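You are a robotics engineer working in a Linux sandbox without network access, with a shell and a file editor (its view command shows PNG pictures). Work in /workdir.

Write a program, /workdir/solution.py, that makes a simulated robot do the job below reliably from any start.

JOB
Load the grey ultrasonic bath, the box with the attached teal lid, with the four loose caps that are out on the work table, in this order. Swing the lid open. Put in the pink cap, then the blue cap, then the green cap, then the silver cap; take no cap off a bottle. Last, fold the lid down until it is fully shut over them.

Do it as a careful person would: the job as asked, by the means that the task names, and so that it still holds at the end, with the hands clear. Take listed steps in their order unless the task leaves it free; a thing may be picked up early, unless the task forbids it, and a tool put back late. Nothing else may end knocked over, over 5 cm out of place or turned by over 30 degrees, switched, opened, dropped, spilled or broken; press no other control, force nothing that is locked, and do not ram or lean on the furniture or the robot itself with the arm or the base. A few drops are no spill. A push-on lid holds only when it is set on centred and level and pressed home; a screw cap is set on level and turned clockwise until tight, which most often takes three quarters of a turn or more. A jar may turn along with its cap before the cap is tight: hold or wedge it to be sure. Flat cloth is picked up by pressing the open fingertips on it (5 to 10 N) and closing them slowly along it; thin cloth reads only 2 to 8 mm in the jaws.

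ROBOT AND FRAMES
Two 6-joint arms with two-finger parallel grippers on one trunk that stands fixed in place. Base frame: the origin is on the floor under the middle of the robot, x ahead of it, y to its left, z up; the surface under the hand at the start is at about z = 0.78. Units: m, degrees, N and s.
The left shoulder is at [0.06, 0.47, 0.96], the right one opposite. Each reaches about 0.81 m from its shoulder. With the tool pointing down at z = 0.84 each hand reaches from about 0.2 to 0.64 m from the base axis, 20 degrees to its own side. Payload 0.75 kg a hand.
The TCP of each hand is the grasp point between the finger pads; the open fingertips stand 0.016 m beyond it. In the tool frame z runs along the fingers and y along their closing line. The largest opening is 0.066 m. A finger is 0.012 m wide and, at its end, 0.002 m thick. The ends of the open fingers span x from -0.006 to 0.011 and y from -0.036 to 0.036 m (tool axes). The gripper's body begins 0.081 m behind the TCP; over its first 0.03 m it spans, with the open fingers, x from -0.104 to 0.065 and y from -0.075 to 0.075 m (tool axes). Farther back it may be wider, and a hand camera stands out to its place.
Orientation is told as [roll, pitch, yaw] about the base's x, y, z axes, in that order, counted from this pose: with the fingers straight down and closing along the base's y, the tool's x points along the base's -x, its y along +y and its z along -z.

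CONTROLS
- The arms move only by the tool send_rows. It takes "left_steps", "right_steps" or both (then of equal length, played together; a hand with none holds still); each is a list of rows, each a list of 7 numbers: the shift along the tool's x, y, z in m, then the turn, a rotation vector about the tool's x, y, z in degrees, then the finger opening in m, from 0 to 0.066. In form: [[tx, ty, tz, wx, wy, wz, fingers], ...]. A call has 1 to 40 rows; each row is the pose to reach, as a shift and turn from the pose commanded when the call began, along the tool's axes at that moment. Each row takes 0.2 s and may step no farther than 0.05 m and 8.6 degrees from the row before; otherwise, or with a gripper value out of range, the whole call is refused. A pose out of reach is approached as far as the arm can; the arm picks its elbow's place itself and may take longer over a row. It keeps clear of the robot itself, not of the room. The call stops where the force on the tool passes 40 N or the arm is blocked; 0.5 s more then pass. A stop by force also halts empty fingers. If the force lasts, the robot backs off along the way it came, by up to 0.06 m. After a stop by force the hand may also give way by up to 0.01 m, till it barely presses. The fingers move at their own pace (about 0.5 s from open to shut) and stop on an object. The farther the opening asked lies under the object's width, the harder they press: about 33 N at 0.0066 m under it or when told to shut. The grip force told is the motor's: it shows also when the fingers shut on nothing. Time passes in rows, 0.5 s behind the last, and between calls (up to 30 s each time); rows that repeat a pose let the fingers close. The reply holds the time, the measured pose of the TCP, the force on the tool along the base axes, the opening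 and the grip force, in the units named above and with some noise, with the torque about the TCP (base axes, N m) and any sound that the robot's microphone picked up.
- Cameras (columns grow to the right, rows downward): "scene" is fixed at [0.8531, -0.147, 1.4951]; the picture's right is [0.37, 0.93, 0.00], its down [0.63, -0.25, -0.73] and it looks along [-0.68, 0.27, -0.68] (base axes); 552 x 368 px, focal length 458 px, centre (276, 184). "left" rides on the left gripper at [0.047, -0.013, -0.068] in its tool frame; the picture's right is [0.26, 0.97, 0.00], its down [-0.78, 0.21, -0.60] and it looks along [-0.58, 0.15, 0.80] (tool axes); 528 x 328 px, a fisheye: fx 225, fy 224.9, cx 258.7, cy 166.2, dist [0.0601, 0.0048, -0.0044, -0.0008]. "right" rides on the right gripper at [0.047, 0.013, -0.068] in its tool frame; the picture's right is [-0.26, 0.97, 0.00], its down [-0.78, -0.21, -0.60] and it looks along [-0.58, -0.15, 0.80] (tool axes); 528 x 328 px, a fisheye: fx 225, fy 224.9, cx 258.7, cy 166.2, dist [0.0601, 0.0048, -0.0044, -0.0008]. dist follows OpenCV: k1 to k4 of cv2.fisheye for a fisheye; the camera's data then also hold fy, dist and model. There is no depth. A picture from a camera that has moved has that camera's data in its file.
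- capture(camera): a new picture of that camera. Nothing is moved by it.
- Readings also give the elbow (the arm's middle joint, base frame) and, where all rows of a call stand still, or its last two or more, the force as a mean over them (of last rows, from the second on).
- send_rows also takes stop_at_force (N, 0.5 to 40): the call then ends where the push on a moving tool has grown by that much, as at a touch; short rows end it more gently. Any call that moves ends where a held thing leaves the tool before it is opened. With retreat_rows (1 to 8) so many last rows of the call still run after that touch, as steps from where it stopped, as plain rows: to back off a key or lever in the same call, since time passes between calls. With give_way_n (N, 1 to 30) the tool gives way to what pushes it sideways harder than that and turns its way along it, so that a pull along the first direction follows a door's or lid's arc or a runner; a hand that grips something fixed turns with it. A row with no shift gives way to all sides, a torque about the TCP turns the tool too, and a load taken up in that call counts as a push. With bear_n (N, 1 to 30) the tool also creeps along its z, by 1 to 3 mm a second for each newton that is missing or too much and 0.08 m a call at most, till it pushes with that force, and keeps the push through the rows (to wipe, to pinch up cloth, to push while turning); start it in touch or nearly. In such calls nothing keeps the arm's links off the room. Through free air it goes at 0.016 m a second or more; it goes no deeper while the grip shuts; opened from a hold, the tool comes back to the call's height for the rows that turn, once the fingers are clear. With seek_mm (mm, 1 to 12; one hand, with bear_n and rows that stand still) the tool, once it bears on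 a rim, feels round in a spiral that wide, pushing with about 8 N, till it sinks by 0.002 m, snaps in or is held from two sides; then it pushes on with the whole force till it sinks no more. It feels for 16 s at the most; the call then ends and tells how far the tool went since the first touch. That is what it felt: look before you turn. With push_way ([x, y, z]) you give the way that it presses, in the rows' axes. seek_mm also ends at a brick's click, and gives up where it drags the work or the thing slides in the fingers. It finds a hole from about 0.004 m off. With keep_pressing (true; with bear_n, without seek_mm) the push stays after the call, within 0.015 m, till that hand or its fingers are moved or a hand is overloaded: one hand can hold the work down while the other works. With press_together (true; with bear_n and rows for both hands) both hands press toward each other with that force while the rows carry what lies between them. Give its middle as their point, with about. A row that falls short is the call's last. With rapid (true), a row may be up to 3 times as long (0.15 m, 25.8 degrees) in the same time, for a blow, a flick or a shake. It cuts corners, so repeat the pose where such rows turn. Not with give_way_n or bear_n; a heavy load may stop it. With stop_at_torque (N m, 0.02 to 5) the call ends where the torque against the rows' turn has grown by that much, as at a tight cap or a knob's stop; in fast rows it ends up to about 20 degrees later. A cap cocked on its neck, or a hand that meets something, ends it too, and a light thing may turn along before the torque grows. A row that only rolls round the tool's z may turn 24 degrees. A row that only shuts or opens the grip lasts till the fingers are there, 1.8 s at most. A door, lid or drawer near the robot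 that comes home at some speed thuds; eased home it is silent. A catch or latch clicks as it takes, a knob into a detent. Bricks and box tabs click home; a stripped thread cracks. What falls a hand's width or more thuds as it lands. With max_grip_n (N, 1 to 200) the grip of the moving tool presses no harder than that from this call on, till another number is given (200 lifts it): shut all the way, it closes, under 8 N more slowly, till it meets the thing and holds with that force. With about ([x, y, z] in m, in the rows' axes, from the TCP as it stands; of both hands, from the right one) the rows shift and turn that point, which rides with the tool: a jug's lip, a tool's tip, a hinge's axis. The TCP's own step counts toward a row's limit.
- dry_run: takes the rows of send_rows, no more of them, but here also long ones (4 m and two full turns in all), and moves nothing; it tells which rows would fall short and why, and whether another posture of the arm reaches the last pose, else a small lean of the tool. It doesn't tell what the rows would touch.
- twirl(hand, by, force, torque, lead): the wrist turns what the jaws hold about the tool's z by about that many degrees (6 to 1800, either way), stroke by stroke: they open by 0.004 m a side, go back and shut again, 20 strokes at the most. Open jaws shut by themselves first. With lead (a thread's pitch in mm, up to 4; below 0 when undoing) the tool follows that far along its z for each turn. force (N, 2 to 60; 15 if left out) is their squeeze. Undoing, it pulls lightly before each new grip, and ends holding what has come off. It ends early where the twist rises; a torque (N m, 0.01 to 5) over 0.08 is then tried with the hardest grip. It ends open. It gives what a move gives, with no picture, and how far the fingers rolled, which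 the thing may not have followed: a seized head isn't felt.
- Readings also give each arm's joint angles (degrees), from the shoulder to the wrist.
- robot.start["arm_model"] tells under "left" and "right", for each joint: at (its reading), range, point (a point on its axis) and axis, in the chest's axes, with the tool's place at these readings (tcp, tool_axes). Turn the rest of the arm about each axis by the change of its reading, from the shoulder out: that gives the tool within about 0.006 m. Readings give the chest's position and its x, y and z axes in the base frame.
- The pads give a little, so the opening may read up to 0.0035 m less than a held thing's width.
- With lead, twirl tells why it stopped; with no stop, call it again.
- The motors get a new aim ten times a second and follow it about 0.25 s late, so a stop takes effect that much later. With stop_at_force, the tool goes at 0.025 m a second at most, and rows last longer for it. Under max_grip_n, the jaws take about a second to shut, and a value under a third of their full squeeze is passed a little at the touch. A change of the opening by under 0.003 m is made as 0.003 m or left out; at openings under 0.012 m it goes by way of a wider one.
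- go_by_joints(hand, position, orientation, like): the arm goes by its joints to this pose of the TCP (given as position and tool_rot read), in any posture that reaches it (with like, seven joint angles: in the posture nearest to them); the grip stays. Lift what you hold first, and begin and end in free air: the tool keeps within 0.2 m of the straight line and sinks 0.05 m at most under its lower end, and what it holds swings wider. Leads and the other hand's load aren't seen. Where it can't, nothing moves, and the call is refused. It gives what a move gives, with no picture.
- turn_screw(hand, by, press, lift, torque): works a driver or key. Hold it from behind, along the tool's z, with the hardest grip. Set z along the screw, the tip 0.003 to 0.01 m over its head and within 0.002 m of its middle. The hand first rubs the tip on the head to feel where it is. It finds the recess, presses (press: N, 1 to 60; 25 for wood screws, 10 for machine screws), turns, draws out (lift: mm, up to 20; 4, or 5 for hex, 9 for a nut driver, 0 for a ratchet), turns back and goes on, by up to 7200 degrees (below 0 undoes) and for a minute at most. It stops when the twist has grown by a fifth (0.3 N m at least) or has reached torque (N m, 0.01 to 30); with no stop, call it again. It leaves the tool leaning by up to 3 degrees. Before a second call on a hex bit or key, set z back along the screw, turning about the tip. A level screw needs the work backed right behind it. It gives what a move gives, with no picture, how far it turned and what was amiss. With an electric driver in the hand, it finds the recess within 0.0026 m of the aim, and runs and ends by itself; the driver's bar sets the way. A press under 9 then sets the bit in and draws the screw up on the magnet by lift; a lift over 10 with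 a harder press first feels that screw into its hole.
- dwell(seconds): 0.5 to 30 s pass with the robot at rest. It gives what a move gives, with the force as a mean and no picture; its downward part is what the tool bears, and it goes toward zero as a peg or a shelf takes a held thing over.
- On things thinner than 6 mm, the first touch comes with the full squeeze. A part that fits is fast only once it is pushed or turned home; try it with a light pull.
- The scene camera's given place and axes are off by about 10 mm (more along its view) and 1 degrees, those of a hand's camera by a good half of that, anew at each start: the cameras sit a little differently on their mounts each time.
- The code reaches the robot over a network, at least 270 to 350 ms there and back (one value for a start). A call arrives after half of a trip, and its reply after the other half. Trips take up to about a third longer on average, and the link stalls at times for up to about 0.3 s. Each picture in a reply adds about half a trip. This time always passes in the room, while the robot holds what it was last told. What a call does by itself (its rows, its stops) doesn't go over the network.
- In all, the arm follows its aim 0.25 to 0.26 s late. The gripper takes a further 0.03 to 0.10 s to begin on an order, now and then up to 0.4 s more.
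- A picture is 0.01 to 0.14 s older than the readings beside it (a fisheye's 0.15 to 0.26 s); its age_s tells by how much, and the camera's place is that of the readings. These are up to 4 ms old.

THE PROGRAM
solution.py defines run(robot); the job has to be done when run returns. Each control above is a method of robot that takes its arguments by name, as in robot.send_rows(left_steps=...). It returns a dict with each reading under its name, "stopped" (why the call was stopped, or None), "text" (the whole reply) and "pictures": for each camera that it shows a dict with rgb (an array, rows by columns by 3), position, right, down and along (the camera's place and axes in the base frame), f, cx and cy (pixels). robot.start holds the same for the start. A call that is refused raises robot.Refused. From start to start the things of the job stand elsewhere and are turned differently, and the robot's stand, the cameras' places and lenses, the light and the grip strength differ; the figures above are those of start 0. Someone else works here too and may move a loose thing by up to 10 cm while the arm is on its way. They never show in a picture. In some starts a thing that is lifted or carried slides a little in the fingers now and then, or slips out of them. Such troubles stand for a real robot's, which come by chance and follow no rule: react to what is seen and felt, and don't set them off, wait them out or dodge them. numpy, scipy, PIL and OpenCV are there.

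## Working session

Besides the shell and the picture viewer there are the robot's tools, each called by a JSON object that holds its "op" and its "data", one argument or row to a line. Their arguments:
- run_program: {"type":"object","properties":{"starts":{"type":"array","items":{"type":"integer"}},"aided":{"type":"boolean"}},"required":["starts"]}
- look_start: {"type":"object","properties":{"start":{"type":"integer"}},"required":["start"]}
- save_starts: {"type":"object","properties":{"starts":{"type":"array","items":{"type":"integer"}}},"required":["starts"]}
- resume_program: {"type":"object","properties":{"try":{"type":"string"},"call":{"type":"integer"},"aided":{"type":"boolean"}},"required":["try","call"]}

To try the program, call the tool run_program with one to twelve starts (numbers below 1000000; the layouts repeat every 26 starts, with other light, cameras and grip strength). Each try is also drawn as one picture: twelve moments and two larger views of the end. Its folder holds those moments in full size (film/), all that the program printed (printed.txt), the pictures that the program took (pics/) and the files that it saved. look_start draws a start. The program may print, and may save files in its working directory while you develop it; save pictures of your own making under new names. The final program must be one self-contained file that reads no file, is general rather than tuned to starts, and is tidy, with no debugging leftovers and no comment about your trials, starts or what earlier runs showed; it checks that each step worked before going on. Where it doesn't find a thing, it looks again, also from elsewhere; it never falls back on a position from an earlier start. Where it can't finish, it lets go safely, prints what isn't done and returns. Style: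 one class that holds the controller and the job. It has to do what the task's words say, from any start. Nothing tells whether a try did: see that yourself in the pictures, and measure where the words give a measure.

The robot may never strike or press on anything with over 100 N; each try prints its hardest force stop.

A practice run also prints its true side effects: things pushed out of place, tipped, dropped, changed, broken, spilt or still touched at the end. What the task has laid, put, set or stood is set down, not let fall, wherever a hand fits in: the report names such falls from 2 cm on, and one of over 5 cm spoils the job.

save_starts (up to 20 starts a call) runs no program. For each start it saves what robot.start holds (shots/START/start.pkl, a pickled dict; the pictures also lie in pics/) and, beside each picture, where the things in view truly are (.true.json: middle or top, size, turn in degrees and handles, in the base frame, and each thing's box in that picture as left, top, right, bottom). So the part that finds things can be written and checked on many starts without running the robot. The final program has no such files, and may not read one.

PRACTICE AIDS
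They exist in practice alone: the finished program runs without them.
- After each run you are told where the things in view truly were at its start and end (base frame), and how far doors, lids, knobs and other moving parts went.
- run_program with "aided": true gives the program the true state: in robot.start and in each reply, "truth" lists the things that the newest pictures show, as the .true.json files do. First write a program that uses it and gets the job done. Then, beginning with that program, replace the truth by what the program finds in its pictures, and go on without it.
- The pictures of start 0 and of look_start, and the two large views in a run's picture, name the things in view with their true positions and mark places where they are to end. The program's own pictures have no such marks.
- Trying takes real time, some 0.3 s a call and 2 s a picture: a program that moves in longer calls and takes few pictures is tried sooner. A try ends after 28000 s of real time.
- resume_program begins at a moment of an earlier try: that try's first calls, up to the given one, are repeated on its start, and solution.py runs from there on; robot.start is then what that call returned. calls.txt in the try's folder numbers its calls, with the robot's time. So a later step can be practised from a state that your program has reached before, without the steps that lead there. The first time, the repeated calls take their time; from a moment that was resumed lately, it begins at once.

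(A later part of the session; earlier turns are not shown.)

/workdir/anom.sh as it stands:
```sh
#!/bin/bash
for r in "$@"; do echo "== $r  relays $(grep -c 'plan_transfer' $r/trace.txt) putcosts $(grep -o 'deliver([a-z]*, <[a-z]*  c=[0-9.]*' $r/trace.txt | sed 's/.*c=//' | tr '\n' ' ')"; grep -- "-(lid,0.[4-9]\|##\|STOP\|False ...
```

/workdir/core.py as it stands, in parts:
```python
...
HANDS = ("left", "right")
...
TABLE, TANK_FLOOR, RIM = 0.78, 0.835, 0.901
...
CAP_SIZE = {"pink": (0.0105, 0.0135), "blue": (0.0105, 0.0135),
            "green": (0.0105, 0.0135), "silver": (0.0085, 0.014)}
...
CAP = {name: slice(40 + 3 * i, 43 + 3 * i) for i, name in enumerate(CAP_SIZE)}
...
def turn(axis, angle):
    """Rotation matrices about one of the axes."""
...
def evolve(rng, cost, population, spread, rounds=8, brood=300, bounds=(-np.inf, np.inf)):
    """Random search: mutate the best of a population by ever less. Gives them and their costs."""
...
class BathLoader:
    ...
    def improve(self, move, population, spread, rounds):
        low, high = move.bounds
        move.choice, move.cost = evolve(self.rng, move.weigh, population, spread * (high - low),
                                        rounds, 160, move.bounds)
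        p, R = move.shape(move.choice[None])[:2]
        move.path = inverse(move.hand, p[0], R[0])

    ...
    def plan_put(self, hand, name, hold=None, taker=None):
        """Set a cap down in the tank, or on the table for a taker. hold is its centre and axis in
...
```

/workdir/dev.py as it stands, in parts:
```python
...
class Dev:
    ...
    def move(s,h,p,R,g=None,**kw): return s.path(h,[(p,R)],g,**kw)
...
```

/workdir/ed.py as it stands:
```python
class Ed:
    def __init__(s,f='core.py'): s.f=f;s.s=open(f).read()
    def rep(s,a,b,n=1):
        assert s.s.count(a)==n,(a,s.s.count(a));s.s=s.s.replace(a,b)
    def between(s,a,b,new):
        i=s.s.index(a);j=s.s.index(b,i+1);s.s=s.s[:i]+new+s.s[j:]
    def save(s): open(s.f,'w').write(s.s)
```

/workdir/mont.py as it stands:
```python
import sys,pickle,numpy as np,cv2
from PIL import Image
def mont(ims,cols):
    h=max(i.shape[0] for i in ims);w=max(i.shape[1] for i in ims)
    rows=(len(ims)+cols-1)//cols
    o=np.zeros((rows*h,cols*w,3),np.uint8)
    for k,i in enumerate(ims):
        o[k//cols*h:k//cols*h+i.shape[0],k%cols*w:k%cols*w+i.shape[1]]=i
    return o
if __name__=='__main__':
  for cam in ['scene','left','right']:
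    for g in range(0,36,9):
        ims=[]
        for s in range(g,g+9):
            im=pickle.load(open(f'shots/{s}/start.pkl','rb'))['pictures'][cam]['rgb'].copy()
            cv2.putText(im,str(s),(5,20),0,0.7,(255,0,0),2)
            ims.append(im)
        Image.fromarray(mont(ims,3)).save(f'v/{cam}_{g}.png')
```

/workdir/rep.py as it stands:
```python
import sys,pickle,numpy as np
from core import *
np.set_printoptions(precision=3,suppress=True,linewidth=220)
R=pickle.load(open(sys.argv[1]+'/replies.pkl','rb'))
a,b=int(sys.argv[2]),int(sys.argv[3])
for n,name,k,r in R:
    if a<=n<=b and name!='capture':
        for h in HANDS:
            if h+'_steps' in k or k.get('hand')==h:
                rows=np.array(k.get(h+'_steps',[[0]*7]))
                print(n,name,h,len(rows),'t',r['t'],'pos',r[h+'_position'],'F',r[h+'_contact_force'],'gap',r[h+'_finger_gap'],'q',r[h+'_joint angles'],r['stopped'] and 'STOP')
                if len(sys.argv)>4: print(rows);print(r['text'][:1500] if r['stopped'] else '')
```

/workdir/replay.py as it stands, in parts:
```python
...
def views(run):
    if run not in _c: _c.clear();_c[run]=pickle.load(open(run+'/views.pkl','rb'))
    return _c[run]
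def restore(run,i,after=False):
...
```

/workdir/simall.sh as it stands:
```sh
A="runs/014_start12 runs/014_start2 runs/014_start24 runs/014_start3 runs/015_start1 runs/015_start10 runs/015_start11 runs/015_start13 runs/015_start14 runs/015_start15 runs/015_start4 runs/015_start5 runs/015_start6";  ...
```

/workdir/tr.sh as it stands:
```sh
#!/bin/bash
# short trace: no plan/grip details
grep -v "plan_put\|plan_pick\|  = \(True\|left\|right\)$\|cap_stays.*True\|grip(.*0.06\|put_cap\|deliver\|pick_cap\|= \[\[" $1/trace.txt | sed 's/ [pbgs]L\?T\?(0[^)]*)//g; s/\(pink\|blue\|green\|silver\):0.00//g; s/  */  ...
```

```bash
cd /workdir && python3 - <<'E'
from ed import Ed
e=Ed()
e.rep('''            extra = (height / 0.005) ** 2
''','''            extra = (height / 0.005) ** 2 + (np.maximum(height - 0.012, 0) / 0.001) ** 2
''')
e.rep('ranges = area + [(0.001, 0.012),','ranges = area + [(0.001, 0.018),')
e.rep('''                extra += 2 * np.exp(-(x / 0.022) ** 2) + 1.5 * np.exp(-(y / 0.012) ** 2)
''','''                extra += self.tank_pref(name, x, y)
''')
e.rep('''    def hold_of(self''','''    def tank_pref(self, name, x, y):
        return 2 * np.exp(-(x / 0.022) ** 2) + 1.5 * np.exp(-(y / 0.012) ** 2)

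    def hold_of(self''')
e.save()
E
cat > simtank.py <<'E'
from replay import *
for run in sys.argv[2:]:
    V=views(run);i=next(i for i,d in enumerate(V) if 'after' in d and d['after'][3]>1.5 and d['camera']!='scene')
    L,v=restore(run,i,True);print(run,L.state[:4])
    for c in L.caps.values(): c.known=False
    L.tank_pref=lambda n,x,y:0*x
    best=min((L.plan_put(h,'silver') for h in HANDS),key=lambda m:m.cost);h=best.hand;sx,sy=best.choice[:2]
    base=lambda x,y:2*np.exp(-(x/.022)**2)+1.5*np.exp(-(y/.012)**2)
    bump=lambda x,y,w:np.exp(-((x-sx)**2+(y-sy)**2)/w**2)
    VAR={'0':lambda n,x,y:base(x,y),'1':lambda n,x,y:(n!='silver')*10*bump(x,y,.025),
         '2':lambda n,x,y:(n!='silver')*(base(x,y)+8*bump(x,y,.022)),'3':lambda n,x,y:(n!='silver')*2*base(x,y),
         '4':lambda n,x,y:{'pink':9,'blue':7,'green':5,'silver':0}[n]*bump(x,y,.04)}
    for key in sys.argv[1]:
        f=VAR[key];L.tank_pref=f;out=[]
        for seed in range(3):
            for c in L.caps.values(): c.known=False
            row=[]
            for name in CAP_SIZE:
                m=L.plan_put(h,name);x,y=m.choice[:2];row.append(m.cost-f(name,x,y))
                L.state[CAP[name]][:2]=L.state[:2]+turn(Z,L.state[2])[:2,:2]@(m.choice[:2]+L.rng.normal(size=2)*0.002);L.caps[name].known=True;L.caps[name].floor=TANK_FLOOR
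            out.append(' '.join(f'{c:3.0f}' for c in row))
        print('  V'+key,' | '.join(out),flush=True)
E
export OMP_NUM_THREADS=1; python3 simtank.py 01234 runs/014_start12 runs/014_start24 runs/015_start15 runs/016_start21 runs/015_start7 > s0.txt & python3 simtank.py 01234 runs/015_start10 runs/014_start2 runs/016_start17 runs/014_start3 runs/016_start23 > s1.txt; wait; cat s0.txt s1.txt
```

```text
runs/014_start12 [0.494 0.019 1.926 1.724]
  V0   7  10  17   8 |   6  11  13  13 |   6  11  11  20
  V1   7   8  10  41 |   8  10  12  20 |   9   8  10  18
  V2   9   6  16  10 |  10   8  10  40 |   9   7  12  20
  V3   7   7  16  10 |   7   9  15  15 |   4  13   8  22
  V4   8   5  17  15 |   8   8  12  20 |   9   5  14  15
runs/014_start24 [ 0.541  0.043 -1.455  1.656]
  V0   3   8  14   9 |   2   7  14  16 |   4   5  11  16
  V1   5   5  19  11 |   5   3  14  14 |   6   4  16  12
  V2   6   5  12  13 |   5   4  13  13 |   5   4  14  11
  V3   4   4  14  11 |   2   6  13  15 |   2   7  12  14
  V4   8   2  20  13 |   6   2  15  12 |   6   3  13  25
runs/015_start15 [ 0.505  0.037 -3.02   1.693]
  V0   1   3  13  17 |   1   2  16  13 |   1   3   9  13
  V1   2   5  12  16 |   2   2  10  18 |   2   9   4  12
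  V2   3   1  13  16 |   1   5  10  10 |   3   4  11  14
  V3   3   3  10  17 |   2   3  16  13 |   2   2  12  24
  V4   2   3   9  11 |   2   1  13  14 |   4   1  12  18
runs/016_start21 [ 0.497 -0.032 -2.427  1.694]
  V0   3   8  11  14 |   5   8   9  18 |   4   9   8  11
  V1   6   7  12  14 |   8   6   9   8 |   7   7  14   5
  V2   6   9  12   6 |   6   9   7  17 |   7   7  14   8
  V3   4  10  13  11 |   4   8  10  14 |   3   6  10  15
  V4   8   5   9  18 |   5   7   8  12 |   7   7   5  17
runs/015_start7 [0.428 0.002 2.391 1.721]
  V0   3   2   8   7 |   2   3   6  10 |   2   2   6   8
  V1   3   4   8  14 |   2   6   3  10 |   3   6   5  12
  V2   2   4   9   4 |   3   2   5   7 |   2   5   5  11
  V3   2   2   9   9 |   2   4   8   6 |   2   6   8   6
  V4   4   1   7  11 |   3   1   8   6 |   3   3   7   7
runs/015_start10 [ 0.506  0.038 -2.041  1.629]
  V0   4  10   9  17 |   4   3  16  20 |   2   3  16  14
  V1   7   6  21 120 |   4  11   4  52 |   6   7   8  23
  V2   6   9  12  65 |   5   3  10  22 |   7   7  13  21
  V3   2   2  19  18 |   5   5  26  18 |   3   5  19  16
  V4   2   4  13  26 |   2   8  25  13 |   4   5  11  18
runs/014_start2 [ 0.492 -0.003  3.09   1.71 ]
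  V0   2   5  10  24 |   3   7  10  16 |   3   9  15  84
  V1   4   4  15  17 |   6   4  14  17 |   4   4   8  12
  V2   5   3  10  13 |   5   8   9  18 |   4   5   8  15
  V3   6   4  12  17 |   2   6  15  35 |   7   2  13  32
  V4   8   4  14  14 |   5   5  11  17 |   3   9   6  12
runs/016_start17 [ 0.48  -0.037 -0.455  1.755]
  V0   2   4  15  15 |   2   3  16  12 |   4   3  13  14
  V1   4   3  12  20 |   5   6  13  16 |   2   4  17  12
  V2   4   2  10  15 |   3   3  15  12 |   2   4  18  11
  V3   2   6  11  12 |   4   7  16  13 |   4   4  10  19
  V4   3   6   7  17 |   2   5  13  16 |   6   1  14  18
runs/014_start3 [ 0.449 -0.031 -0.081  1.701]
  V0   0   1   6  15 |   1   1   8  10 |   2   1   6  12
  V1   1   4   5   9 |   1   3   6   7 |   2   2   6   6
  V2   1   4  10   4 |   1   2   6   7 |   1   2   6   9
  V3   1   1   7  10 |   1   0   7   8 |   1   1   7   8
  V4   3   1   6  15 |   1   1   6  11 |   3   1   5  14
runs/016_start23 [ 0.432 -0.038  2.966  1.748]
  V0   2   3   9  21 |   2   6  11  14 |   2   8   6  13
  V1   1   7  11   9 |   5   5   7  19 |   3   4  10  11
  V2   3   4   9   8 |   3   2  10  14 |   3   4  12   9
  V3   6   3  11  14 |   2   5   9 116 |   3   4  10  10
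  V4   1   4  12  14 |   1   5  11  12 |   1   4   8  12
```

```bash
cd /workdir && python3 - <<'E'
from ed import Ed
e=Ed()
e.rep('''        self.improve(move, self.rng.uniform(low, high, (tries, len(low))), 0.25, 12)
        return move
''','''        results = []
        while len(results) < 4 and all(worst > 10 for _, worst in results):
            population = self.rng.uniform(low, high, (tries, len(low)))
            results.append(evolve(self.rng, cost, population, 0.25 * (high - low), 10, 160, move.bounds))
        self.improve(move, np.array([choice for choice, _ in results]), 0.01, 2)
        return move
''')
e.save()
E
export OMP_NUM_THREADS=1; time (python3 simtank.py 002 runs/014_start12 runs/014_start24 runs/015_start15 runs/016_start21 > s0.txt & python3 simtank.py 002 runs/015_start10 runs/014_start2 runs/016_start17 runs/016_start23 > s1.txt; wait); cat s0.txt s1.txt
```

```text
runs/014_start12 [0.494 0.019 1.926 1.724]
  V0   4  10  13  14 |   4   8  13  15 |   4  10  12  15
  V0   7   8  10  16 |   4  11  13  14 |   7   7  10  19
  V2   8   6   9  18 |   7   8   8  16 |   8   7   9  18
runs/014_start24 [ 0.541  0.043 -1.455  1.656]
  V0   2   7  11  11 |   3   7   8   9 |   3   8  10  11
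  V0   2   8  11  10 |   3   7  10  12 |   2   7  12  10
  V2   4   4  16   9 |   4   4  13  10 |   8   3  12   8
runs/015_start15 [ 0.505  0.037 -3.02   1.693]
  V0   4   2  10  11 |   1   4  12  11 |   3   3  10  15
  V0   2   3  11  12 |   1   2  10  13 |   2   4  15  13
  V2   2   4  10  10 |   2   4   7  14 |   3   5   6  12
runs/016_start21 [ 0.497 -0.032 -2.427  1.694]
  V0   3   8  11  11 |   5   9   9   8 |   3   8   8  12
  V0   3   8  10  12 |   4   9   8   9 |   3   9   8  13
  V2   6   4   7  13 |   7   3   8  14 |   7   6   6  12
runs/015_start10 [ 0.506  0.038 -2.041  1.629]
  V0   5   6   7  14 |   3   4  16  13 |   3   8  22  18
  V0   2   3  17  18 |   3   6   8  15 |   4   8   7  16
  V2   7   6  10  13 |   7   5  14  14 |   2   7  12  19
runs/014_start2 [ 0.492 -0.003  3.09   1.71 ]
  V0   2   5  11  15 |   5   4   8  16 |   1   6  14  12
  V0   3   2  11  12 |   1   8  13  12 |   5   6  11  14
  V2   6   5  10  16 |   3   6   8  13 |   2   6   8  15
runs/016_start17 [ 0.48  -0.037 -0.455  1.755]
  V0   5   3  11  16 |   1   6  14  12 |   1   4  12  12
  V0   3   2  10  13 |   4   2  13  13 |   1   3  10  15
  V2   1   3  14  11 |   3   6  12  11 |   2   2  12  15
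runs/016_start23 [ 0.432 -0.038  2.966  1.748]
  V0   2   5  11  11 |   2   4  11  14 |   2   6  11  13
  V0   3   2  10  11 |   2   2  10  10 |   1   3  10  14
  V2   4   2   8  11 |   4   3  11  10 |   3   2  10  13
real	3m6.010s
user	5m44.640s
sys	0m10.841s
```

```bash
cd /workdir && python3 - <<'E'
from ed import Ed
e=Ed()
e.rep('''                extra += self.tank_pref(name, x, y)
''','''                extra += 2 * np.exp(-(x / 0.022) ** 2) + 1.5 * np.exp(-(y / 0.012) ** 2)
''')
e.between('    def tank_pref','    def hold_of(self','')
e.save()
E
time ./simall.sh 0.1 2; cat s0.txt s1.txt | awk '/^runs/ || /!!/ || /RELAY/ || $4>8 || $6>20 || /Error/' | cut -c1-120
```

```text
runs/014_start12 [0.494 0.019 1.926]
   blue   right pick  0.8 put  0.0 RELAY 10.3s | 52/52 z1.10 0.0s | 39/61 z0.94 0.4s | 61/61 z1.10 0.0s
   silver left  pick  2.9 put 20.2 tank  12.3s | 15/17 z1.15 0.4s | 15/17 z1.12 0.4s | 57/57 z1.11 0.0s
runs/014_start2 [ 0.492 -0.003  3.09 ]
   blue   right pick  0.1 put  0.0 RELAY 9.0s | 54/54 z1.10 0.0s | 36/40 z1.00 0.4s | 38/40 z1.10 0.4s
   silver right pick  0.2 put 22.9 tank  7.2s | 53/53 z1.10 0.0s | 13/13 z1.07 0.3s | 13/13 z1.14 0.3s
runs/014_start24 [ 0.541  0.043 -1.455]
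   silver right pick  0.0 put  0.0 RELAY 9.0s | 55/55 z1.10 0.0s | 54/61 z0.91 0.0s | 61/61 z1.10 0.0s
runs/014_start3 [ 0.449 -0.031 -0.081]
   green  left  pick  0.1 put  0.8 RELAY 8.5s | 44/44 z1.10 0.0s | 37/40 z0.98 0.4s | 35/40 z1.10 0.0s
runs/015_start1 [ 0.415  0.042 -2.275]
runs/015_start10 [ 0.506  0.038 -2.041]
   blue   right pick  0.8 put  0.0 RELAY 7.3s | 52/52 z1.10 0.0s | 37/45 z0.99 0.4s | 44/44 z1.10 0.0s
   green  left  pick  0.1 put 21.8 tank  5.8s | 49/49 z1.10 0.0s | 40/49 z0.98 0.4s | 56/56 z1.11 0.0s
runs/015_start11 [ 0.419  0.049 -3.017]
runs/015_start13 [0.447 0.022 2.362]
   blue   right pick  0.8 put  0.6 RELAY 8.1s | 52/52 z1.10 0.0s | 62/62 z0.91 0.0s | 69/69 z1.10 0.0s
   silver right pick  0.8 put  0.1 RELAY 13.3s | 53/53 z1.10 0.0s | 14/14 z1.00 0.4s | 14/14 z1.10 0.4s
runs/015_start14 [ 0.369 -0.054 -0.076]
runs/015_start15 [ 0.505  0.037 -3.02 ]
   blue   right pick  0.7 put  0.0 RELAY 5.9s | 52/52 z1.10 0.0s | 42/46 z0.99 0.3s | 39/46 z1.10 0.4s
   silver right pick  0.5 put  0.0 RELAY 13.2s | 53/53 z1.10 0.0s | 33/55 z0.91 0.0s | 55/55 z1.10 0.0s
runs/015_start4 [ 0.41   0.055 -2.981]
runs/015_start5 [ 0.444  0.032 -1.359]
runs/015_start6 [ 0.4    0.008 -0.176]
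runs/015_start7 [0.428 0.002 2.391]
   silver right pick  0.8 put  0.4 RELAY 12.5s | 46/46 z1.10 0.0s | 30/46 z1.22 0.4s | 46/50 z1.10 0.4s
runs/015_start8 [ 0.351  0.002 -2.81 ]
runs/015_start9 [ 0.364  0.004 -0.441]
runs/016_start1040 [ 0.43   0.026 -0.214]
runs/016_start16 [ 0.399 -0.031 -0.147]
   pink   left  pick 12.9 put 14.5 tank  14.7s | 25/25 z1.10 0.4s | 25/25 z1.11 0.4s | 39/49 z1.15 0.4s
runs/016_start17 [ 0.48  -0.037 -0.455]
   pink   left  pick 10.1 put  0.1 RELAY 9.7s | 23/23 z1.10 0.0s | 23/23 z0.94 0.3s | 36/43 z1.10 0.0s
runs/016_start18 [ 0.449  0.01  -2.114]
runs/016_start19 [ 0.399 -0.061 -1.971]
runs/016_start20 [ 0.415  0.086 -3.147]
   pink   left  pick 14.6 put  3.3 tank  9.3s | 10/10 z1.10 0.3s | 17/17 z0.97 0.3s | 49/49 z1.10 0.0s
   blue   right pick  0.6 put  1.2 RELAY 10.2s | 52/52 z1.10 0.0s | 47/47 z0.91 0.0s | 47/47 z1.10 0.0s
   silver right pick  0.8 put  1.2 RELAY 10.6s | 53/53 z1.10 0.0s | 61/61 z0.91 0.0s | 80/80 z1.10 0.0s
runs/016_start21 [ 0.497 -0.032 -2.427]
   green  left  pick  0.5 put  0.0 RELAY 14.5s | 53/53 z1.10 0.0s | 57/68 z0.91 0.0s | 70/70 z1.10 0.0s
runs/016_start22 [ 0.406 -0.04   3.04 ]
runs/016_start23 [ 0.432 -0.038  2.966]
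   blue   right pick  0.6 put  0.0 RELAY 8.9s | 18/18 z1.10 0.4s | 18/18 z0.91 0.0s | 90/90 z1.10 0.0s
runs/016_start25 [ 0.392  0.018 -0.77 ]
real	7m13.286s
user	13m14.256s
sys	0m16.092s
```

```bash
cd /workdir && rm -f faults.txt; ./tr.sh runs/018_start41 170 | tail -22; python3 rep.py runs/018_start41 200 208; ./anom.sh runs/018_start3[678] runs/018_start4[0-3] | cut -c1-150
```

```text
 191 479.7 look[53] left ['blue', 'green', 'lid', 'pink', 'silver'] bath(0.5080,0.0367,-173.1) lid 97.7 | +(lid,0.26,0.4) +(pink,1.0,0.2) pink:0.95 +(blue,0.54,0.3) blue:
 191 479.7 confirm_cap(silver)
 191 479.7 check_load()
 191 479.7 set_lid(-0.0524, fn)
 191 479.7 swing_lid(-0.0524)
 192 486.0 plan_leg(left, bar, -0.0524) = <left bar c=1174.1 [0.12, 0.012, -0.642, -0.647, 1.571, 1.029]> [0.1s]
 192 486.0 plan_leg(right, bar, -0.0524) = <right bar c=2.8 [0.729, 0.001, 0.397, 0.873, 0.157, 0.194]> [0.5s]
 192 486.0 take_lid(<right bar c=2.8 [0.729, 0.001, 0.397, 0.873, 0.157, 0.194]>)
 194 491.8 look[54] scene ['green', 'lid', 'pink'] bath(0.5079,0.0367,-173.1) lid 97.7 | +(lid,0.79,0.0) -(pink,0.25,0.0) +(pink,0.5,0.1) pink:0.72 -(green,0.33,0.1) -(gr
 195 491.8 look[55] right ['lid'] bath(0.5085,0.0371,-173.0) lid 97.6 | +(lid,0.53,12.7) 
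 195 491.8 bath_stays(right) = True [0.4s]
 196 496.9 grip(right, 0.0240) = 0.0229 [0.0s]
 197 499.0 reach right -> True calls 1 miss [ 0.9 0.4 -0.1]
 201 506.1 reach right -> True calls 4 miss [ 0.3 0.1 -1.7]
 202 509.2 grip(right, 0.0000, 8) = 0.0056 [0.0s]
 202 509.2 carry_lid(right, arr(9, 6), -0.0524)
 205 527.5 leave_lid(right)
 206 529.0 ## heard: thud
 206 529.0 grip(right, 0.0320) = 0.0322 [0.0s]
 207 531.0 measure_lid()
 208 531.0 look[56] scene ['lid'] bath(0.5083,0.0360,-173.3) lid -0.5 | +(lid,0.85,0.4) 
 211 539.3 look[57] left ['lid'] bath(0.5087,0.0360,-173.2) lid -0.2 | +(lid,0.78,0.9) 
200 send_rows right 4 t 504.3 pos [0.4988, -0.0545, 0.9616] F [-9.0, -5.1, 5.4] gap 0.0229 q [28.1, 57.3, 0.0, 75.2, 126.9, 91.6, -44.2] None
201 send_rows right 4 t 506.1 pos [0.4991, -0.0542, 0.9625] F [-0.9, -1.8, -7.6] gap 0.0229 q [28.1, 57.2, 0.0, 75.1, 126.9, 91.5, -44.5] None
202 send_rows right 2 t 509.2 pos [0.4997, -0.0536, 0.9658] F [-0.4, 2.0, -0.6] gap 0.0056 q [28.1, 57.1, 0.0, 74.6, 126.8, 91.5, -44.6] None
203 send_rows right 30 t 516.1 pos [0.4991, 0.048, 0.9315] F [-15.9, -12.3, 1.6] gap 0.0052 q [40.5, 48.5, 0.0, 52.6, 47.1, 48.1, 12.1] None
204 send_rows right 24 t 521.8 pos [0.4999, 0.0511, 0.9236] F [10.1, 7.2, 4.8] gap 0.0052 q [41.5, 50.6, 0.0, 48.0, 40.1, 50.3, 18.1] None
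205 send_rows right 24 t 527.5 pos [0.5011, 0.0523, 0.9194] F [-17.7, -16.1, 0.5] gap 0.0052 q [42.4, 51.8, 0.0, 45.1, 34.5, 51.6, 22.7] None
206 send_rows right 2 t 529.0 pos [0.5003, 0.0522, 0.9166] F [-17.1, -15.5, -0.9] gap 0.0322 q [42.5, 52.0, 0.0, 45.0, 34.0, 51.8, 23.1] None
207 send_rows right 6 t 531.0 pos [0.4929, 0.0124, 0.9554] F [20.6, 18.0, -1.4] gap 0.0322 q [39.7, 41.2, 0.0, 58.1, 37.2, 51.5, 17.7] None
== runs/018_start36  relays 15 putcosts 2.7 0.0 4.0 12.4 17.2 0.0 0.0 0.0 18.3 
 60 169.8 look[20] scene ['blue', 'green', 'pink'] bath(0.5057,0.0352,-116.7) lid 97.0 | -(lid,0.43,0.9) +(pink,1.0,0.0) pink:0.81 +(blue,0.79,0.2) bl
 69 201.3 cap_stays(pink, left, False) = True [0.3s]
 75 223.8 look[25] scene ['blue', 'green'] bath(0.5088,0.0389,-116.8) lid 97.6 | -(lid,0.43,3.0) +(blue,0.79,0.1) blue:0.77 +(green,0.83,0.0) green:0.
 91 264.1 cap_stays(blue, right, False) = True [0.4s]
 110 308.3 cap_stays(blue, left, False) = True [0.2s]
 133 366.6 cap_stays(green, left, False) = True [0.2s]
 156 414.5 cap_stays(silver, right, False) = True [0.4s]
 160 428.3 !! STOPPED send_rows: (practice) the load left the tool
 160 428.3 = False
 160 428.3 cap_lost(right, silver)
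 162 432.7 find_cap(silver)
 174 457.6 cap_stays(silver, right, False) = True [0.3s]
 192 493.2 cap_stays(silver, right, False) = True [0.4s]
 210 532.4 cap_stays(silver, right, False) = True [0.4s]
 228 566.0 plan_transfer(silver, False) = None [1.4s]
 228 566.0 find_cap(silver)
 248 610.3 plan_transfer(silver, False) = None [1.6s]
 248 610.3 find_cap(silver)
 252 620.1 plan_transfer(silver, False) = None [1.3s]
 252 620.1 find_cap(silver)
 256 629.3 plan_transfer(silver, False) = None [1.4s]
 256 629.3 find_cap(silver)
 260 638.8 plan_transfer(silver, False) = None [1.6s]
 260 638.8 find_cap(silver)
 264 649.0 plan_transfer(silver, False) = None [1.5s]
 264 649.0 find_cap(silver)
 268 658.7 plan_transfer(silver, False) = [<right c=0.0 [-2.276, -0.001, -0.0, 0.0]>, <right c=18.3 [0.006, -0.009, 0.009, 2.876, 0.12, -0.392, 0.266]
 272 667.6 cap_stays(silver, right, False) = True [0.3s]
 293 721.9 look[89] right ['blue', 'pink'] bath(0.5089,0.0391,-116.9) lid 97.5 | -(lid,0.86,2.4) +(pink,0.88,0.3) pink:0.81 +(blue,0.67,0.2) blue:0.76
== runs/018_start37  relays 9 putcosts 1.4 5.0 6.1 1.2 13.5 7.0 11.6 
 48 129.4 look[17] scene ['blue', 'green', 'pink'] bath(0.4222,0.0465,-173.6) lid 97.0 | -(lid,0.67,1.9) +(pink,1.0,0.1) pink:0.76 +(blue,0.46,0.9) bl
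 58 164.9 cap_stays(pink, left, False) = True [0.4s]
 62 178.4 !! STOPPED send_rows: (practice) the load left the tool
 62 178.4 = False
 62 178.4 cap_lost(left, pink)
 64 182.8 find_cap(pink)
 65 182.8 look[22] scene ['blue', 'green', 'pink'] bath(0.4256,0.0493,-173.0) lid 99.8 | -(lid,0.6,3.7) +(pink,1.0,0.6) pink:0.83 +(blue,0.62,0.2) blu
 72 201.7 cap_stays(blue, right, False) = True [0.6s]
 78 218.7 look[25] scene ['green', 'pink'] bath(0.4258,0.0492,-173.0) lid 99.7 | -(lid,0.61,4.8) +(pink,0.83,0.0) pink:0.84 +(green,0.75,0.1) green:0.
 92 250.1 cap_stays(blue, left, False) = True [0.3s]
 97 262.8 look[30] scene ['green', 'pink'] bath(0.4271,0.0488,-173.1) lid 99.7 | -(lid,0.58,6.1) +(pink,0.96,0.0) pink:0.84 +(green,0.71,0.1) green:0.
 112 293.1 cap_stays(green, left, False) = True [0.2s]
 118 305.1 look[35] scene ['blue'] bath(0.4257,0.0501,-173.2) lid 98.9 | -(lid,0.62,0.6) +(blue,0.58,0.3) blue:0.74 
 135 344.9 cap_stays(silver, left, False) = True [0.3s]
 140 358.2 !! STOPPED send_rows: (practice) the load left the tool
 141 360.2 cap_lost(left, silver)
 143 364.6 find_cap(silver)
 144 364.6 look[40] scene ['blue', 'green', 'pink'] bath(0.4256,0.0500,-173.2) lid 98.7 | -(lid,0.61,0.1) +(pink,0.71,0.1) pink:0.83 +(blue,0.58,0.1) 
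 157 417.5 cap_stays(silver, right, True) = False [0.4s]
 162 433.4 cap_stays(silver, right, False) = True [0.3s]
 168 443.9 reach right -> False calls 6 miss [1.2 1.9 6.2]
 175 462.8 cap_stays(silver, right, False) = True [0.3s]
 183 486.0 look[49] scene ['blue', 'green', 'pink'] bath(0.4256,0.0501,-173.2) lid 98.7 | -(lid,0.47,7.6) +(pink,0.88,0.1) pink:0.84 +(blue,0.62,0.1) 
 203 531.0 cap_stays(silver, left, False) = True [0.4s]
 209 556.4 look[54] scene ['blue', 'green', 'pink'] bath(0.4254,0.0504,-173.2) lid 98.7 | -(lid,0.46,7.9) +(pink,0.96,0.2) pink:0.79 +(blue,0.62,0.1) 
 221 584.4 look[57] scene ['blue', 'green', 'pink'] bath(0.4253,0.0505,-173.1) lid 98.6 | -(lid,0.46,8.2) +(pink,0.79,0.2) pink:0.84 +(blue,0.58,0.2) 
== runs/018_start38  relays 6 putcosts 9.5 0.0 10.3 13.0 0.0 20.7 
 43 126.6 !! STOPPED send_rows: (practice) the load left the tool
 43 126.6 = False
 46 130.3 look[17] scene ['green', 'pink'] bath(0.4927,0.0227,110.0) lid 97.0 | -(lid,0.49,1.7) +(pink,0.88,0.1) pink:0.78 +(green,0.88,0.1) green:0.7
 55 162.7 look[20] scene ['blue', 'green', 'pink'] bath(0.4938,0.0223,110.8) lid 69.0 | -(lid,0.44,0.7) +(pink,0.92,0.1) pink:0.79 +(blue,0.62,0.4) bl
 75 213.0 cap_stays(pink, left, False) = True [0.5s]
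 82 230.7 look[26] scene ['green'] bath(0.4948,0.0199,110.5) lid 99.6 | -(lid,0.54,0.7) +(green,0.96,0.0) green:0.81 
 97 265.3 cap_stays(blue, right, False) = True [0.3s]
 102 278.9 look[31] scene ['green', 'pink'] bath(0.4957,0.0206,110.2) lid 99.5 | -(lid,0.82,0.2) +(pink,0.83,2.0) pink:0.81 +(green,0.96,0.0) green:0.
 116 310.8 cap_stays(blue, left, False) = True [0.3s]
 124 334.8 look[36] scene ['green', 'pink'] bath(0.4954,0.0208,110.1) lid 99.5 | -(lid,0.58,0.2) +(pink,0.96,0.7) pink:0.83 +(green,0.96,0.1) green:0.
 142 369.6 cap_stays(green, left, False) = True [0.3s]
 149 386.3 look[41] scene ['blue', 'pink'] bath(0.4955,0.0210,110.1) lid 99.5 | -(lid,0.6,0.1) +(pink,0.88,0.2) pink:0.76 +(blue,0.46,0.2) blue:0.55 
 167 424.6 cap_stays(silver, right, False) = True [0.4s]
 171 437.4 !! STOPPED send_rows: (practice) the load left the tool
 172 438.6 cap_lost(right, silver)
 174 443.1 find_cap(silver)
 175 443.1 look[46] scene ['blue', 'green', 'pink'] bath(0.4954,0.0209,110.1) lid 99.5 | -(lid,0.56,0.1) +(pink,0.92,0.2) pink:0.75 +(blue,0.5,0.5) bl
 184 474.6 cap_stays(silver, left, False) = True [0.3s]
 191 500.9 look[50] scene ['blue', 'pink'] bath(0.4952,0.0207,110.1) lid 99.5 | -(lid,0.42,0.1) +(pink,0.46,0.0) pink:0.51 +(blue,0.54,0.1) blue:0.61 
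 202 529.1 look[53] scene ['blue', 'green', 'pink'] bath(0.4953,0.0211,110.1) lid 99.5 | -(lid,0.88,0.2) +(pink,0.88,0.4) pink:0.77 +(blue,0.42,0.3) b
== runs/018_start40  relays 6 putcosts 11.1 1.6 15.3 7.5 15.4 2.3 
 38 110.0 bath_stays(left) = False [1.3s]
 38 110.0 = False
 66 180.6 cap_stays(pink, left, False) = True [0.5s]
 91 239.6 cap_stays(blue, right, False) = True [0.4s]
 112 285.6 cap_stays(green, left, False) = True [0.3s]
 116 298.6 !! STOPPED send_rows: (practice) the load left the tool
 116 298.6 = False
 116 298.6 cap_lost(left, green)
 118 303.2 find_cap(green)
 125 319.1 cap_stays(green, left, False) = True [0.2s]
 146 368.2 cap_stays(green, left, False) = True [0.2s]
 170 428.5 cap_stays(silver, right, False) = True [0.4s]
== runs/018_start41  relays 8 putcosts 3.6 0.1 0.0 4.3 10.1 0.0 11.2 
 54 163.6 cap_stays(pink, left, False) = True [0.5s]
 74 210.8 cap_stays(blue, right, False) = True [0.6s]
 77 222.5 !! STOPPED send_rows: (practice) the load left the tool
 78 223.8 cap_lost(right, blue)
 80 228.4 find_cap(blue)
 87 246.2 cap_stays(blue, right, False) = True [0.3s]
 112 300.2 cap_stays(blue, left, False) = True [0.2s]
 131 343.7 cap_stays(green, left, False) = True [0.2s]
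 148 381.4 cap_stays(silver, right, True) = False [1.0s]
 153 396.9 cap_stays(silver, right, False) = True [0.3s]
 172 438.1 cap_stays(silver, left, False) = True [0.4s]
 206 529.0 ## heard: thud
== runs/018_start42  relays 4 putcosts 10.9 1.8 13.0 2.4 
 57 146.9 cap_stays(pink, left, False) = True [0.5s]
 76 201.2 cap_stays(blue, right, False) = True [0.4s]
 82 211.1 bath_stays(right) = False [0.8s]
 82 211.1 = False
 98 247.7 cap_stays(green, left, False) = True [0.3s]
 119 300.5 cap_stays(silver, right, False) = True [0.3s]
== runs/018_start43  relays 6 putcosts 0.1 1.8 4.2 15.7 17.5 45.3 
 57 164.3 cap_stays(pink, left, False) = True [0.4s]
 78 216.3 cap_stays(pink, right, False) = True [0.4s]
 96 257.1 cap_stays(blue, right, False) = True [0.6s]
 116 306.5 cap_stays(green, right, False) = True [0.2s]
 136 361.0 cap_stays(silver, right, False) = True [0.3s]
 140 373.3 !! STOPPED send_rows: (practice) the load left the tool
 141 374.6 cap_lost(right, silver)
 143 379.2 find_cap(silver)
 155 403.3 cap_stays(silver, right, False) = True [0.3s]
```

{"op": "run_program", "data": {
  "starts": [65,64,62,76,54,55,63,66,67,68,69,59]
}}

```text
start 65: the program ran to its end; ended at 511 s after 192 calls; force stops 0; side effects: none; picture: runs/019_start65/film.png
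truly, at the start (base frame, m): bath lid middle [0.455, 0.019, 0.903], turned to -0.0 degrees (shut 0.0, open 100.0); spray cap middle [0.49, 0.15, 0.794], turned -90.0 degrees; spray cap middle [0.45, -0.15, 0.794], turned -90.0 degrees; spray cap middle [0.41, 0.15, 0.794], turned -90.0 degrees; roll-on cap middle [0.38, -0.15, 0.794], turned -90.0 degrees; bath start button middle [0.467, 0.09, 0.836], slid to -0.0 (shut 0.0, open 0.003); ultrasonic bath middle [0.452, 0.016, 0.842], turned 135.0 degrees; ultrasonic bath cord middle [0.469, -0.116, 0.791]
truly, at the end (base frame, m): bath lid middle [0.455, 0.019, 0.903], turned to -0.0 degrees (shut 0.0, open 100.0); spray cap middle [0.436, 0.012, 0.849], turned -109.0 degrees; bath top [0.454, 0.018, 0.835], turned 135.0 degrees; spray cap middle [0.487, -0.016, 0.849], turned -105.0 degrees; spray cap middle [0.455, 0.042, 0.849], turned 18.0 degrees; roll-on cap middle [0.464, -0.015, 0.849], turned 95.0 degrees
truly, parts that move: bath lid turns from 0 (shut) to 100 (open) degrees: -0 at the start, -0 to 100 on the way, -0 at the end; bath start button slides from 0 (shut) to 3 (open) mm: -0 at the start, -0 to -0 on the way, -0 at the end
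The four caps are in the bath and its lid is shut.
calls 192 t 511.1 real 1144 cpu 74 {'go_by_joints': 5, 'send_rows': 928, 'capture': 126}

start 64: the program ran to its end; ended at 554 s after 213 calls; force stops 1, the hardest at 40 N; side effects: none; picture: runs/019_start64/film.png
truly, at the start (base frame, m): bath lid middle [0.502, 0.024, 0.903], turned to -0.0 degrees (shut 0.0, open 100.0); spray cap middle [0.49, 0.15, 0.794], turned -90.0 degrees; spray cap middle [0.45, -0.15, 0.794], turned -90.0 degrees; spray cap middle [0.41, 0.15, 0.794], turned -90.0 degrees; roll-on cap middle [0.38, -0.15, 0.794], turned -90.0 degrees; ultrasonic bath middle [0.497, 0.023, 0.842], turned 110.0 degrees; ultrasonic bath cord middle [0.491, -0.094, 0.791]; bath start button middle [0.542, 0.084, 0.836], slid to -0.0 (shut 0.0, open 0.003)
truly, at the end (base frame, m): bath lid middle [0.503, 0.027, 0.903], turned to -0.0 degrees (shut 0.0, open 100.0); bath top [0.502, 0.026, 0.835], turned 112.0 degrees
truly, parts that move: bath lid turns from 0 (shut) to 100 (open) degrees: -0 at the start, -0 to 100 on the way, -0 at the end; bath start button slides from 0 (shut) to 3 (open) mm: -0 at the start, -0 to -0 on the way, -0 at the end
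stopped 44 stopped in row 3 (left hand): the force on the tool passed its limit at 40 N (the readings
45 heard: thud
The four caps are in the bath and its lid is shut.
calls 213 t 553.8 real 1163 cpu 67 {'go_by_joints': 7, 'send_rows': 963, 'capture': 117}

start 62: the program ran to its end; ended at 563 s after 204 calls; force stops 1, the hardest at 40 N; side effects: none; picture: runs/019_start62/film.png
truly, at the start (base frame, m): bath lid middle [0.509, 0.045, 0.903], turned to -0.0 degrees (shut 0.0, open 100.0); spray cap middle [0.54, 0.2, 0.794], turned -90.0 degrees; spray cap middle [0.5, -0.1, 0.794], turned -90.0 degrees; spray cap middle [0.46, 0.2, 0.794], turned -90.0 degrees; roll-on cap middle [0.43, -0.1, 0.794], turned -90.0 degrees; ultrasonic bath middle [0.514, 0.043, 0.842], turned -116.0 degrees; ultrasonic bath cord middle [0.55, -0.183, 0.795]
truly, at the end (base frame, m): bath lid middle [0.509, 0.043, 0.903], turned to -0.0 degrees (shut 0.0, open 100.0)
truly, parts that move: bath lid turns from 0 (shut) to 100 (open) degrees: -0 at the start, -0 to 99.8 on the way, -0 at the end; bath start button slides from 0 (shut) to 3 (open) mm: -0 at the start, -0 to -0 on the way, -0 at the end
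stopped 158 stopped in row 3 (right hand): the force on the tool passed its limit at 40 N (the reading
197 heard: thud
The four caps are in the bath and its lid is shut.
calls 204 t 563.2 real 1253 cpu 72 {'go_by_joints': 8, 'send_rows': 1025, 'capture': 130}

start 76: the program ran to its end; ended at 520 s after 183 calls; force stops 0; side effects: none; picture: runs/019_start76/film.png
truly, at the start (base frame, m): bath lid middle [0.546, 0.043, 0.903], turned to -0.0 degrees (shut 0.0, open 100.0); spray cap middle [0.49, 0.2, 0.794], turned -90.0 degrees; spray cap middle [0.45, -0.1, 0.794], turned -90.0 degrees; spray cap middle [0.41, 0.2, 0.794], turned -90.0 degrees; roll-on cap middle [0.38, -0.1, 0.794], turned -90.0 degrees; bath start button middle [0.493, -0.006, 0.836], slid to -0.0 (shut 0.0, open 0.003); ultrasonic bath middle [0.551, 0.043, 0.842], turned -83.0 degrees; ultrasonic bath cord middle [0.602, -0.149, 0.818]
truly, at the end (base frame, m): bath lid middle [0.547, 0.043, 0.903], turned to -0.0 degrees (shut 0.0, open 100.0); spray cap middle [0.565, 0.05, 0.849], turned 26.0 degrees; bath top [0.549, 0.043, 0.835], turned -84.0 degrees; spray cap middle [0.576, 0.004, 0.849], turned -61.0 degrees; spray cap middle [0.547, 0.014, 0.849], turned 6.0 degrees; roll-on cap middle [0.568, 0.08, 0.849], turned 8.0 degrees
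truly, parts that move: bath lid turns from 0 (shut) to 100 (open) degrees: -0 at the start, -0 to 97.8 on the way, -0 at the end; bath start button slides from 0 (shut) to 3 (open) mm: -0 at the start, -0 to -0 on the way, -0 at the end
The four caps are in the bath and its lid is shut.
calls 183 t 519.9 real 1199 cpu 65 {'go_by_joints': 4, 'send_rows': 981, 'capture': 138}

start 54: the program ran to its end; ended at 488 s after 182 calls; force stops 0; side effects: none; picture: runs/019_start54/film.png
truly, at the start (base frame, m): bath lid middle [0.489, -0.005, 0.903], turned to -0.0 degrees (shut 0.0, open 100.0); spray cap middle [0.49, 0.1, 0.794], turned -90.0 degrees; spray cap middle [0.449, -0.201, 0.794], turned -89.0 degrees; spray cap middle [0.41, 0.1, 0.794], turned -90.0 degrees; roll-on cap middle [0.38, -0.2, 0.794], turned -90.0 degrees; ultrasonic bath cord middle [0.471, -0.194, 0.791]; ultrasonic bath middle [0.489, -0.01, 0.842], turned 176.0 degrees
truly, at the end (base frame, m): bath lid middle [0.489, -0.006, 0.903], turned to -0.0 degrees (shut 0.0, open 100.0); spray cap middle [0.517, -0.022, 0.849], turned -97.0 degrees; bath top [0.489, -0.007, 0.835], turned 176.0 degrees; spray cap middle [0.471, -0.021, 0.849], turned -75.0 degrees; spray cap middle [0.487, 0.009, 0.849], turned -106.0 degrees; roll-on cap middle [0.546, 0.002, 0.849], turned -61.0 degrees; ultrasonic bath cord middle [0.471, -0.194, 0.791]
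truly, parts that move: bath lid turns from 0 (shut) to 100 (open) degrees: -0 at the start, -0 to 100 on the way, -0 at the end; bath start button slides from 0 (shut) to 3 (open) mm: -0 at the start, -0 to -0 on the way, -0 at the end
The four caps are in the bath and its lid is shut.
calls 182 t 488.0 real 1113 cpu 78 {'go_by_joints': 4, 'send_rows': 866, 'capture': 145}

start 55: the program ran to its end; ended at 496 s after 173 calls; force stops 0; side effects: none; picture: runs/019_start55/film.png
truly, at the start (base frame, m): bath lid middle [0.458, -0.03, 0.903], turned to -0.0 degrees (shut 0.0, open 100.0); spray cap middle [0.49, 0.1, 0.794], turned -90.0 degrees; spray cap middle [0.45, -0.2, 0.794], turned -90.0 degrees; spray cap middle [0.41, 0.1, 0.794], turned -90.0 degrees; roll-on cap middle [0.38, -0.2, 0.794], turned -90.0 degrees; bath start button middle [0.496, -0.091, 0.836], slid to -0.0 (shut 0.0, open 0.003); ultrasonic bath middle [0.458, -0.025, 0.842], turned -4.0 degrees; ultrasonic bath cord middle [0.58, -0.127, 0.791]
truly, at the end (base frame, m): bath lid middle [0.458, -0.03, 0.903], turned to -0.0 degrees (shut 0.0, open 100.0)
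truly, parts that move: bath lid turns from 0 (shut) to 100 (open) degrees: -0 at the start, -0 to 97.6 on the way, -0 at the end; bath start button slides from 0 (shut) to 3 (open) mm: -0 at the start, -0 to -0 on the way, -0 at the end
The four caps are in the bath and its lid is shut.
calls 173 t 496.1 real 1086 cpu 80 {'go_by_joints': 5, 'send_rows': 851, 'capture': 134}

start 63: the program ran to its end; ended at 493 s after 179 calls; force stops 1, the hardest at 40 N; side effects: none; picture: runs/019_start63/film.png
truly, at the start (base frame, m): bath lid middle [0.428, 0.048, 0.903], turned to -0.0 degrees (shut 0.0, open 100.0); spray cap middle [0.49, 0.15, 0.794], turned -90.0 degrees; spray cap middle [0.45, -0.15, 0.794], turned -90.0 degrees; spray cap middle [0.41, 0.15, 0.794], turned -90.0 degrees; roll-on cap middle [0.38, -0.15, 0.794], turned -90.0 degrees; bath start button middle [0.38, 0.101, 0.836], slid to -0.0 (shut 0.0, open 0.003); ultrasonic bath middle [0.428, 0.043, 0.842], turned -174.0 degrees; ultrasonic bath cord middle [0.457, -0.142, 0.791]
truly, at the end (base frame, m): bath lid middle [0.428, 0.047, 0.903], turned to -0.0 degrees (shut 0.0, open 100.0); spray cap middle [0.398, 0.032, 0.849], turned -113.0 degrees; bath top [0.428, 0.046, 0.835], turned -174.0 degrees; spray cap middle [0.427, 0.056, 0.849], turned 180.0 degrees; spray cap middle [0.458, 0.035, 0.849], turned -101.0 degrees; roll-on cap middle [0.397, 0.063, 0.849], turned 3.0 degrees
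truly, parts that move: bath lid turns from 0 (shut) to 100 (open) degrees: -0 at the start, -0 to 100 on the way, -0 at the end; bath start button slides from 0 (shut) to 3 (open) mm: -0 at the start, -0 to -0 on the way, -0 at the end
stopped 84 stopped in row 1 (right hand): the force on the tool passed its limit at 40 N (the reading
The four caps are in the bath and its lid is shut.
calls 179 t 492.9 real 1049 cpu 80 {'go_by_joints': 7, 'send_rows': 824, 'capture': 121}

start 66: the program ran to its end; ended at 419 s after 154 calls; force stops 0; side effects: none; picture: runs/019_start66/film.png
truly, at the start (base frame, m): bath lid middle [0.37, -0.049, 0.903], turned to -0.0 degrees (shut 0.0, open 100.0); spray cap middle [0.49, 0.15, 0.794], turned -90.0 degrees; spray cap middle [0.45, -0.15, 0.794], turned -90.0 degrees; spray cap middle [0.41, 0.15, 0.794], turned -90.0 degrees; roll-on cap middle [0.38, -0.15, 0.794], turned -90.0 degrees; bath start button middle [0.408, -0.109, 0.836], slid to -0.0 (shut 0.0, open 0.003); ultrasonic bath middle [0.37, -0.044, 0.842], turned -3.0 degrees; ultrasonic bath cord middle [0.547, -0.092, 0.791]; ultrasonic bath plug middle [0.65, -0.25, 0.801], turned -90.0 degrees
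truly, at the end (base frame, m): bath lid middle [0.37, -0.049, 0.903], turned to -0.0 degrees (shut 0.0, open 100.0); bath top [0.37, -0.047, 0.835], turned -3.0 degrees; bath start button middle [0.408, -0.109, 0.836], slid to -0.0 (shut 0.0, open 0.003)
truly, parts that move: bath lid turns from 0 (shut) to 100 (open) degrees: -0 at the start, -0 to 98.4 on the way, -0 at the end; bath start button slides from 0 (shut) to 3 (open) mm: -0 at the start, -0 to -0 on the way, -0 at the end
The four caps are in the bath and its lid is shut.
calls 154 t 418.5 real 921 cpu 70 {'go_by_joints': 3, 'send_rows': 722, 'capture': 109}

start 67: the program ran to its end; ended at 486 s after 191 calls; force stops 0; side effects: none; picture: runs/019_start67/film.png
truly, at the start (base frame, m): bath lid middle [0.506, 0.031, 0.903], turned to -0.0 degrees (shut 0.0, open 100.0); spray cap middle [0.54, 0.15, 0.794], turned -90.0 degrees; spray cap middle [0.5, -0.15, 0.794], turned -90.0 degrees; spray cap middle [0.46, 0.15, 0.794], turned -90.0 degrees; roll-on cap middle [0.43, -0.15, 0.794], turned -90.0 degrees; bath start button middle [0.458, 0.084, 0.836], slid to -0.0 (shut 0.0, open 0.003); ultrasonic bath cord middle [0.518, -0.158, 0.792]; ultrasonic bath middle [0.506, 0.026, 0.842], turned -174.0 degrees
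truly, at the end (base frame, m): bath lid middle [0.506, 0.03, 0.903], turned to -0.0 degrees (shut 0.0, open 100.0); spray cap middle [0.489, 0.007, 0.849], turned -112.0 degrees; bath top [0.506, 0.028, 0.835], turned -174.0 degrees; spray cap middle [0.541, 0.022, 0.849], turned 32.0 degrees; spray cap middle [0.496, 0.039, 0.849], turned -60.0 degrees; roll-on cap middle [0.454, -0.001, 0.849], turned -137.0 degrees
truly, parts that move: bath lid turns from 0 (shut) to 100 (open) degrees: -0 at the start, -0 to 98.2 on the way, -0 at the end; bath start button slides from 0 (shut) to 3 (open) mm: -0 at the start, -0 to -0 on the way, -0 at the end
185 heard: thud
The four caps are in the bath and its lid is shut.
calls 191 t 485.8 real 1046 cpu 71 {'go_by_joints': 5, 'send_rows': 831, 'capture': 126}

start 68: the program ran to its end; ended at 459 s after 163 calls; force stops 0; side effects: none; picture: runs/019_start68/film.png
truly, at the start (base frame, m): bath lid middle [0.404, -0.028, 0.903], turned to -0.0 degrees (shut 0.0, open 100.0); spray cap middle [0.49, 0.1, 0.794], turned -90.0 degrees; spray cap middle [0.45, -0.2, 0.794], turned -90.0 degrees; spray cap middle [0.41, 0.1, 0.794], turned -90.0 degrees; roll-on cap middle [0.38, -0.2, 0.794], turned -90.0 degrees; ultrasonic bath middle [0.404, -0.023, 0.842], turned -8.0 degrees; bath start button middle [0.437, -0.091, 0.836], slid to -0.0 (shut 0.0, open 0.003); ultrasonic bath cord middle [0.554, -0.128, 0.791]
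truly, at the end (base frame, m): bath lid middle [0.404, -0.027, 0.903], turned to -0.0 degrees (shut 0.0, open 100.0); bath top [0.404, -0.026, 0.835], turned -8.0 degrees
truly, parts that move: bath lid turns from 0 (shut) to 100 (open) degrees: -0 at the start, -0 to 100 on the way, -0 at the end; bath start button slides from 0 (shut) to 3 (open) mm: -0 at the start, -0 to -0 on the way, -0 at the end
The four caps are in the bath and its lid is shut.
calls 163 t 459.1 real 1025 cpu 71 {'go_by_joints': 6, 'send_rows': 811, 'capture': 115}

start 69: the program ran to its end; ended at 564 s after 209 calls; force stops 1, the hardest at 40 N; side effects: none; picture: runs/019_start69/film.png
truly, at the start (base frame, m): bath lid middle [0.483, -0.04, 0.903], turned to -0.0 degrees (shut 0.0, open 100.0); spray cap middle [0.49, 0.1, 0.794], turned -90.0 degrees; spray cap middle [0.45, -0.2, 0.794], turned -90.0 degrees; spray cap middle [0.41, 0.1, 0.794], turned -90.0 degrees; roll-on cap middle [0.38, -0.2, 0.794], turned -90.0 degrees; bath start button middle [0.495, -0.11, 0.836], slid to -0.0 (shut 0.0, open 0.003); ultrasonic bath middle [0.485, -0.035, 0.842], turned -26.0 degrees; ultrasonic bath cord middle [0.585, -0.158, 0.791]
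truly, at the end (base frame, m): bath lid middle [0.483, -0.039, 0.903], turned to -0.0 degrees (shut 0.0, open 100.0)
truly, parts that move: bath lid turns from 0 (shut) to 100 (open) degrees: -0 at the start, -0 to 100 on the way, -0 at the end; bath start button slides from 0 (shut) to 3 (open) mm: -0 at the start, -0 to -0 on the way, -0 at the end
stopped 45 stopped in row 3 (left hand): the force on the tool passed its limit at 40 N (the readings
46 heard: thud
The four caps are in the bath and its lid is shut.
calls 209 t 563.9 real 1238 cpu 70 {'go_by_joints': 5, 'send_rows': 1008, 'capture': 139}

start 59: the program ran to its end; ended at 439 s after 161 calls; force stops 0; side effects: none; picture: runs/019_start59/film.png
truly, at the start (base frame, m): bath lid middle [0.435, 0.004, 0.903], turned to -0.0 degrees (shut 0.0, open 100.0); spray cap middle [0.49, 0.15, 0.794], turned -90.0 degrees; spray cap middle [0.45, -0.15, 0.794], turned -90.0 degrees; spray cap middle [0.41, 0.15, 0.794], turned -90.0 degrees; roll-on cap middle [0.38, -0.15, 0.794], turned -90.0 degrees; ultrasonic bath middle [0.432, 0.001, 0.842], turned 137.0 degrees; ultrasonic bath cord middle [0.459, -0.126, 0.791]
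truly, at the end (base frame, m): bath lid middle [0.435, 0.004, 0.903], turned to -0.0 degrees (shut 0.0, open 100.0); spray cap middle [0.439, -0.026, 0.849], turned -153.0 degrees; bath top [0.434, 0.002, 0.835], turned 137.0 degrees; spray cap middle [0.414, 0.032, 0.849], turned -104.0 degrees; spray cap middle [0.411, -0.002, 0.849], turned -148.0 degrees; roll-on cap middle [0.458, -0.007, 0.849], turned -74.0 degrees
truly, parts that move: bath lid turns from 0 (shut) to 100 (open) degrees: -0 at the start, -0 to 100 on the way, -0 at the end; bath start button slides from 0 (shut) to 3 (open) mm: -0 at the start, -0 to -0 on the way, -0 at the end
The four caps are in the bath and its lid is shut.
calls 161 t 438.3 real 972 cpu 53 {'go_by_joints': 3, 'send_rows': 785, 'capture': 117}
```

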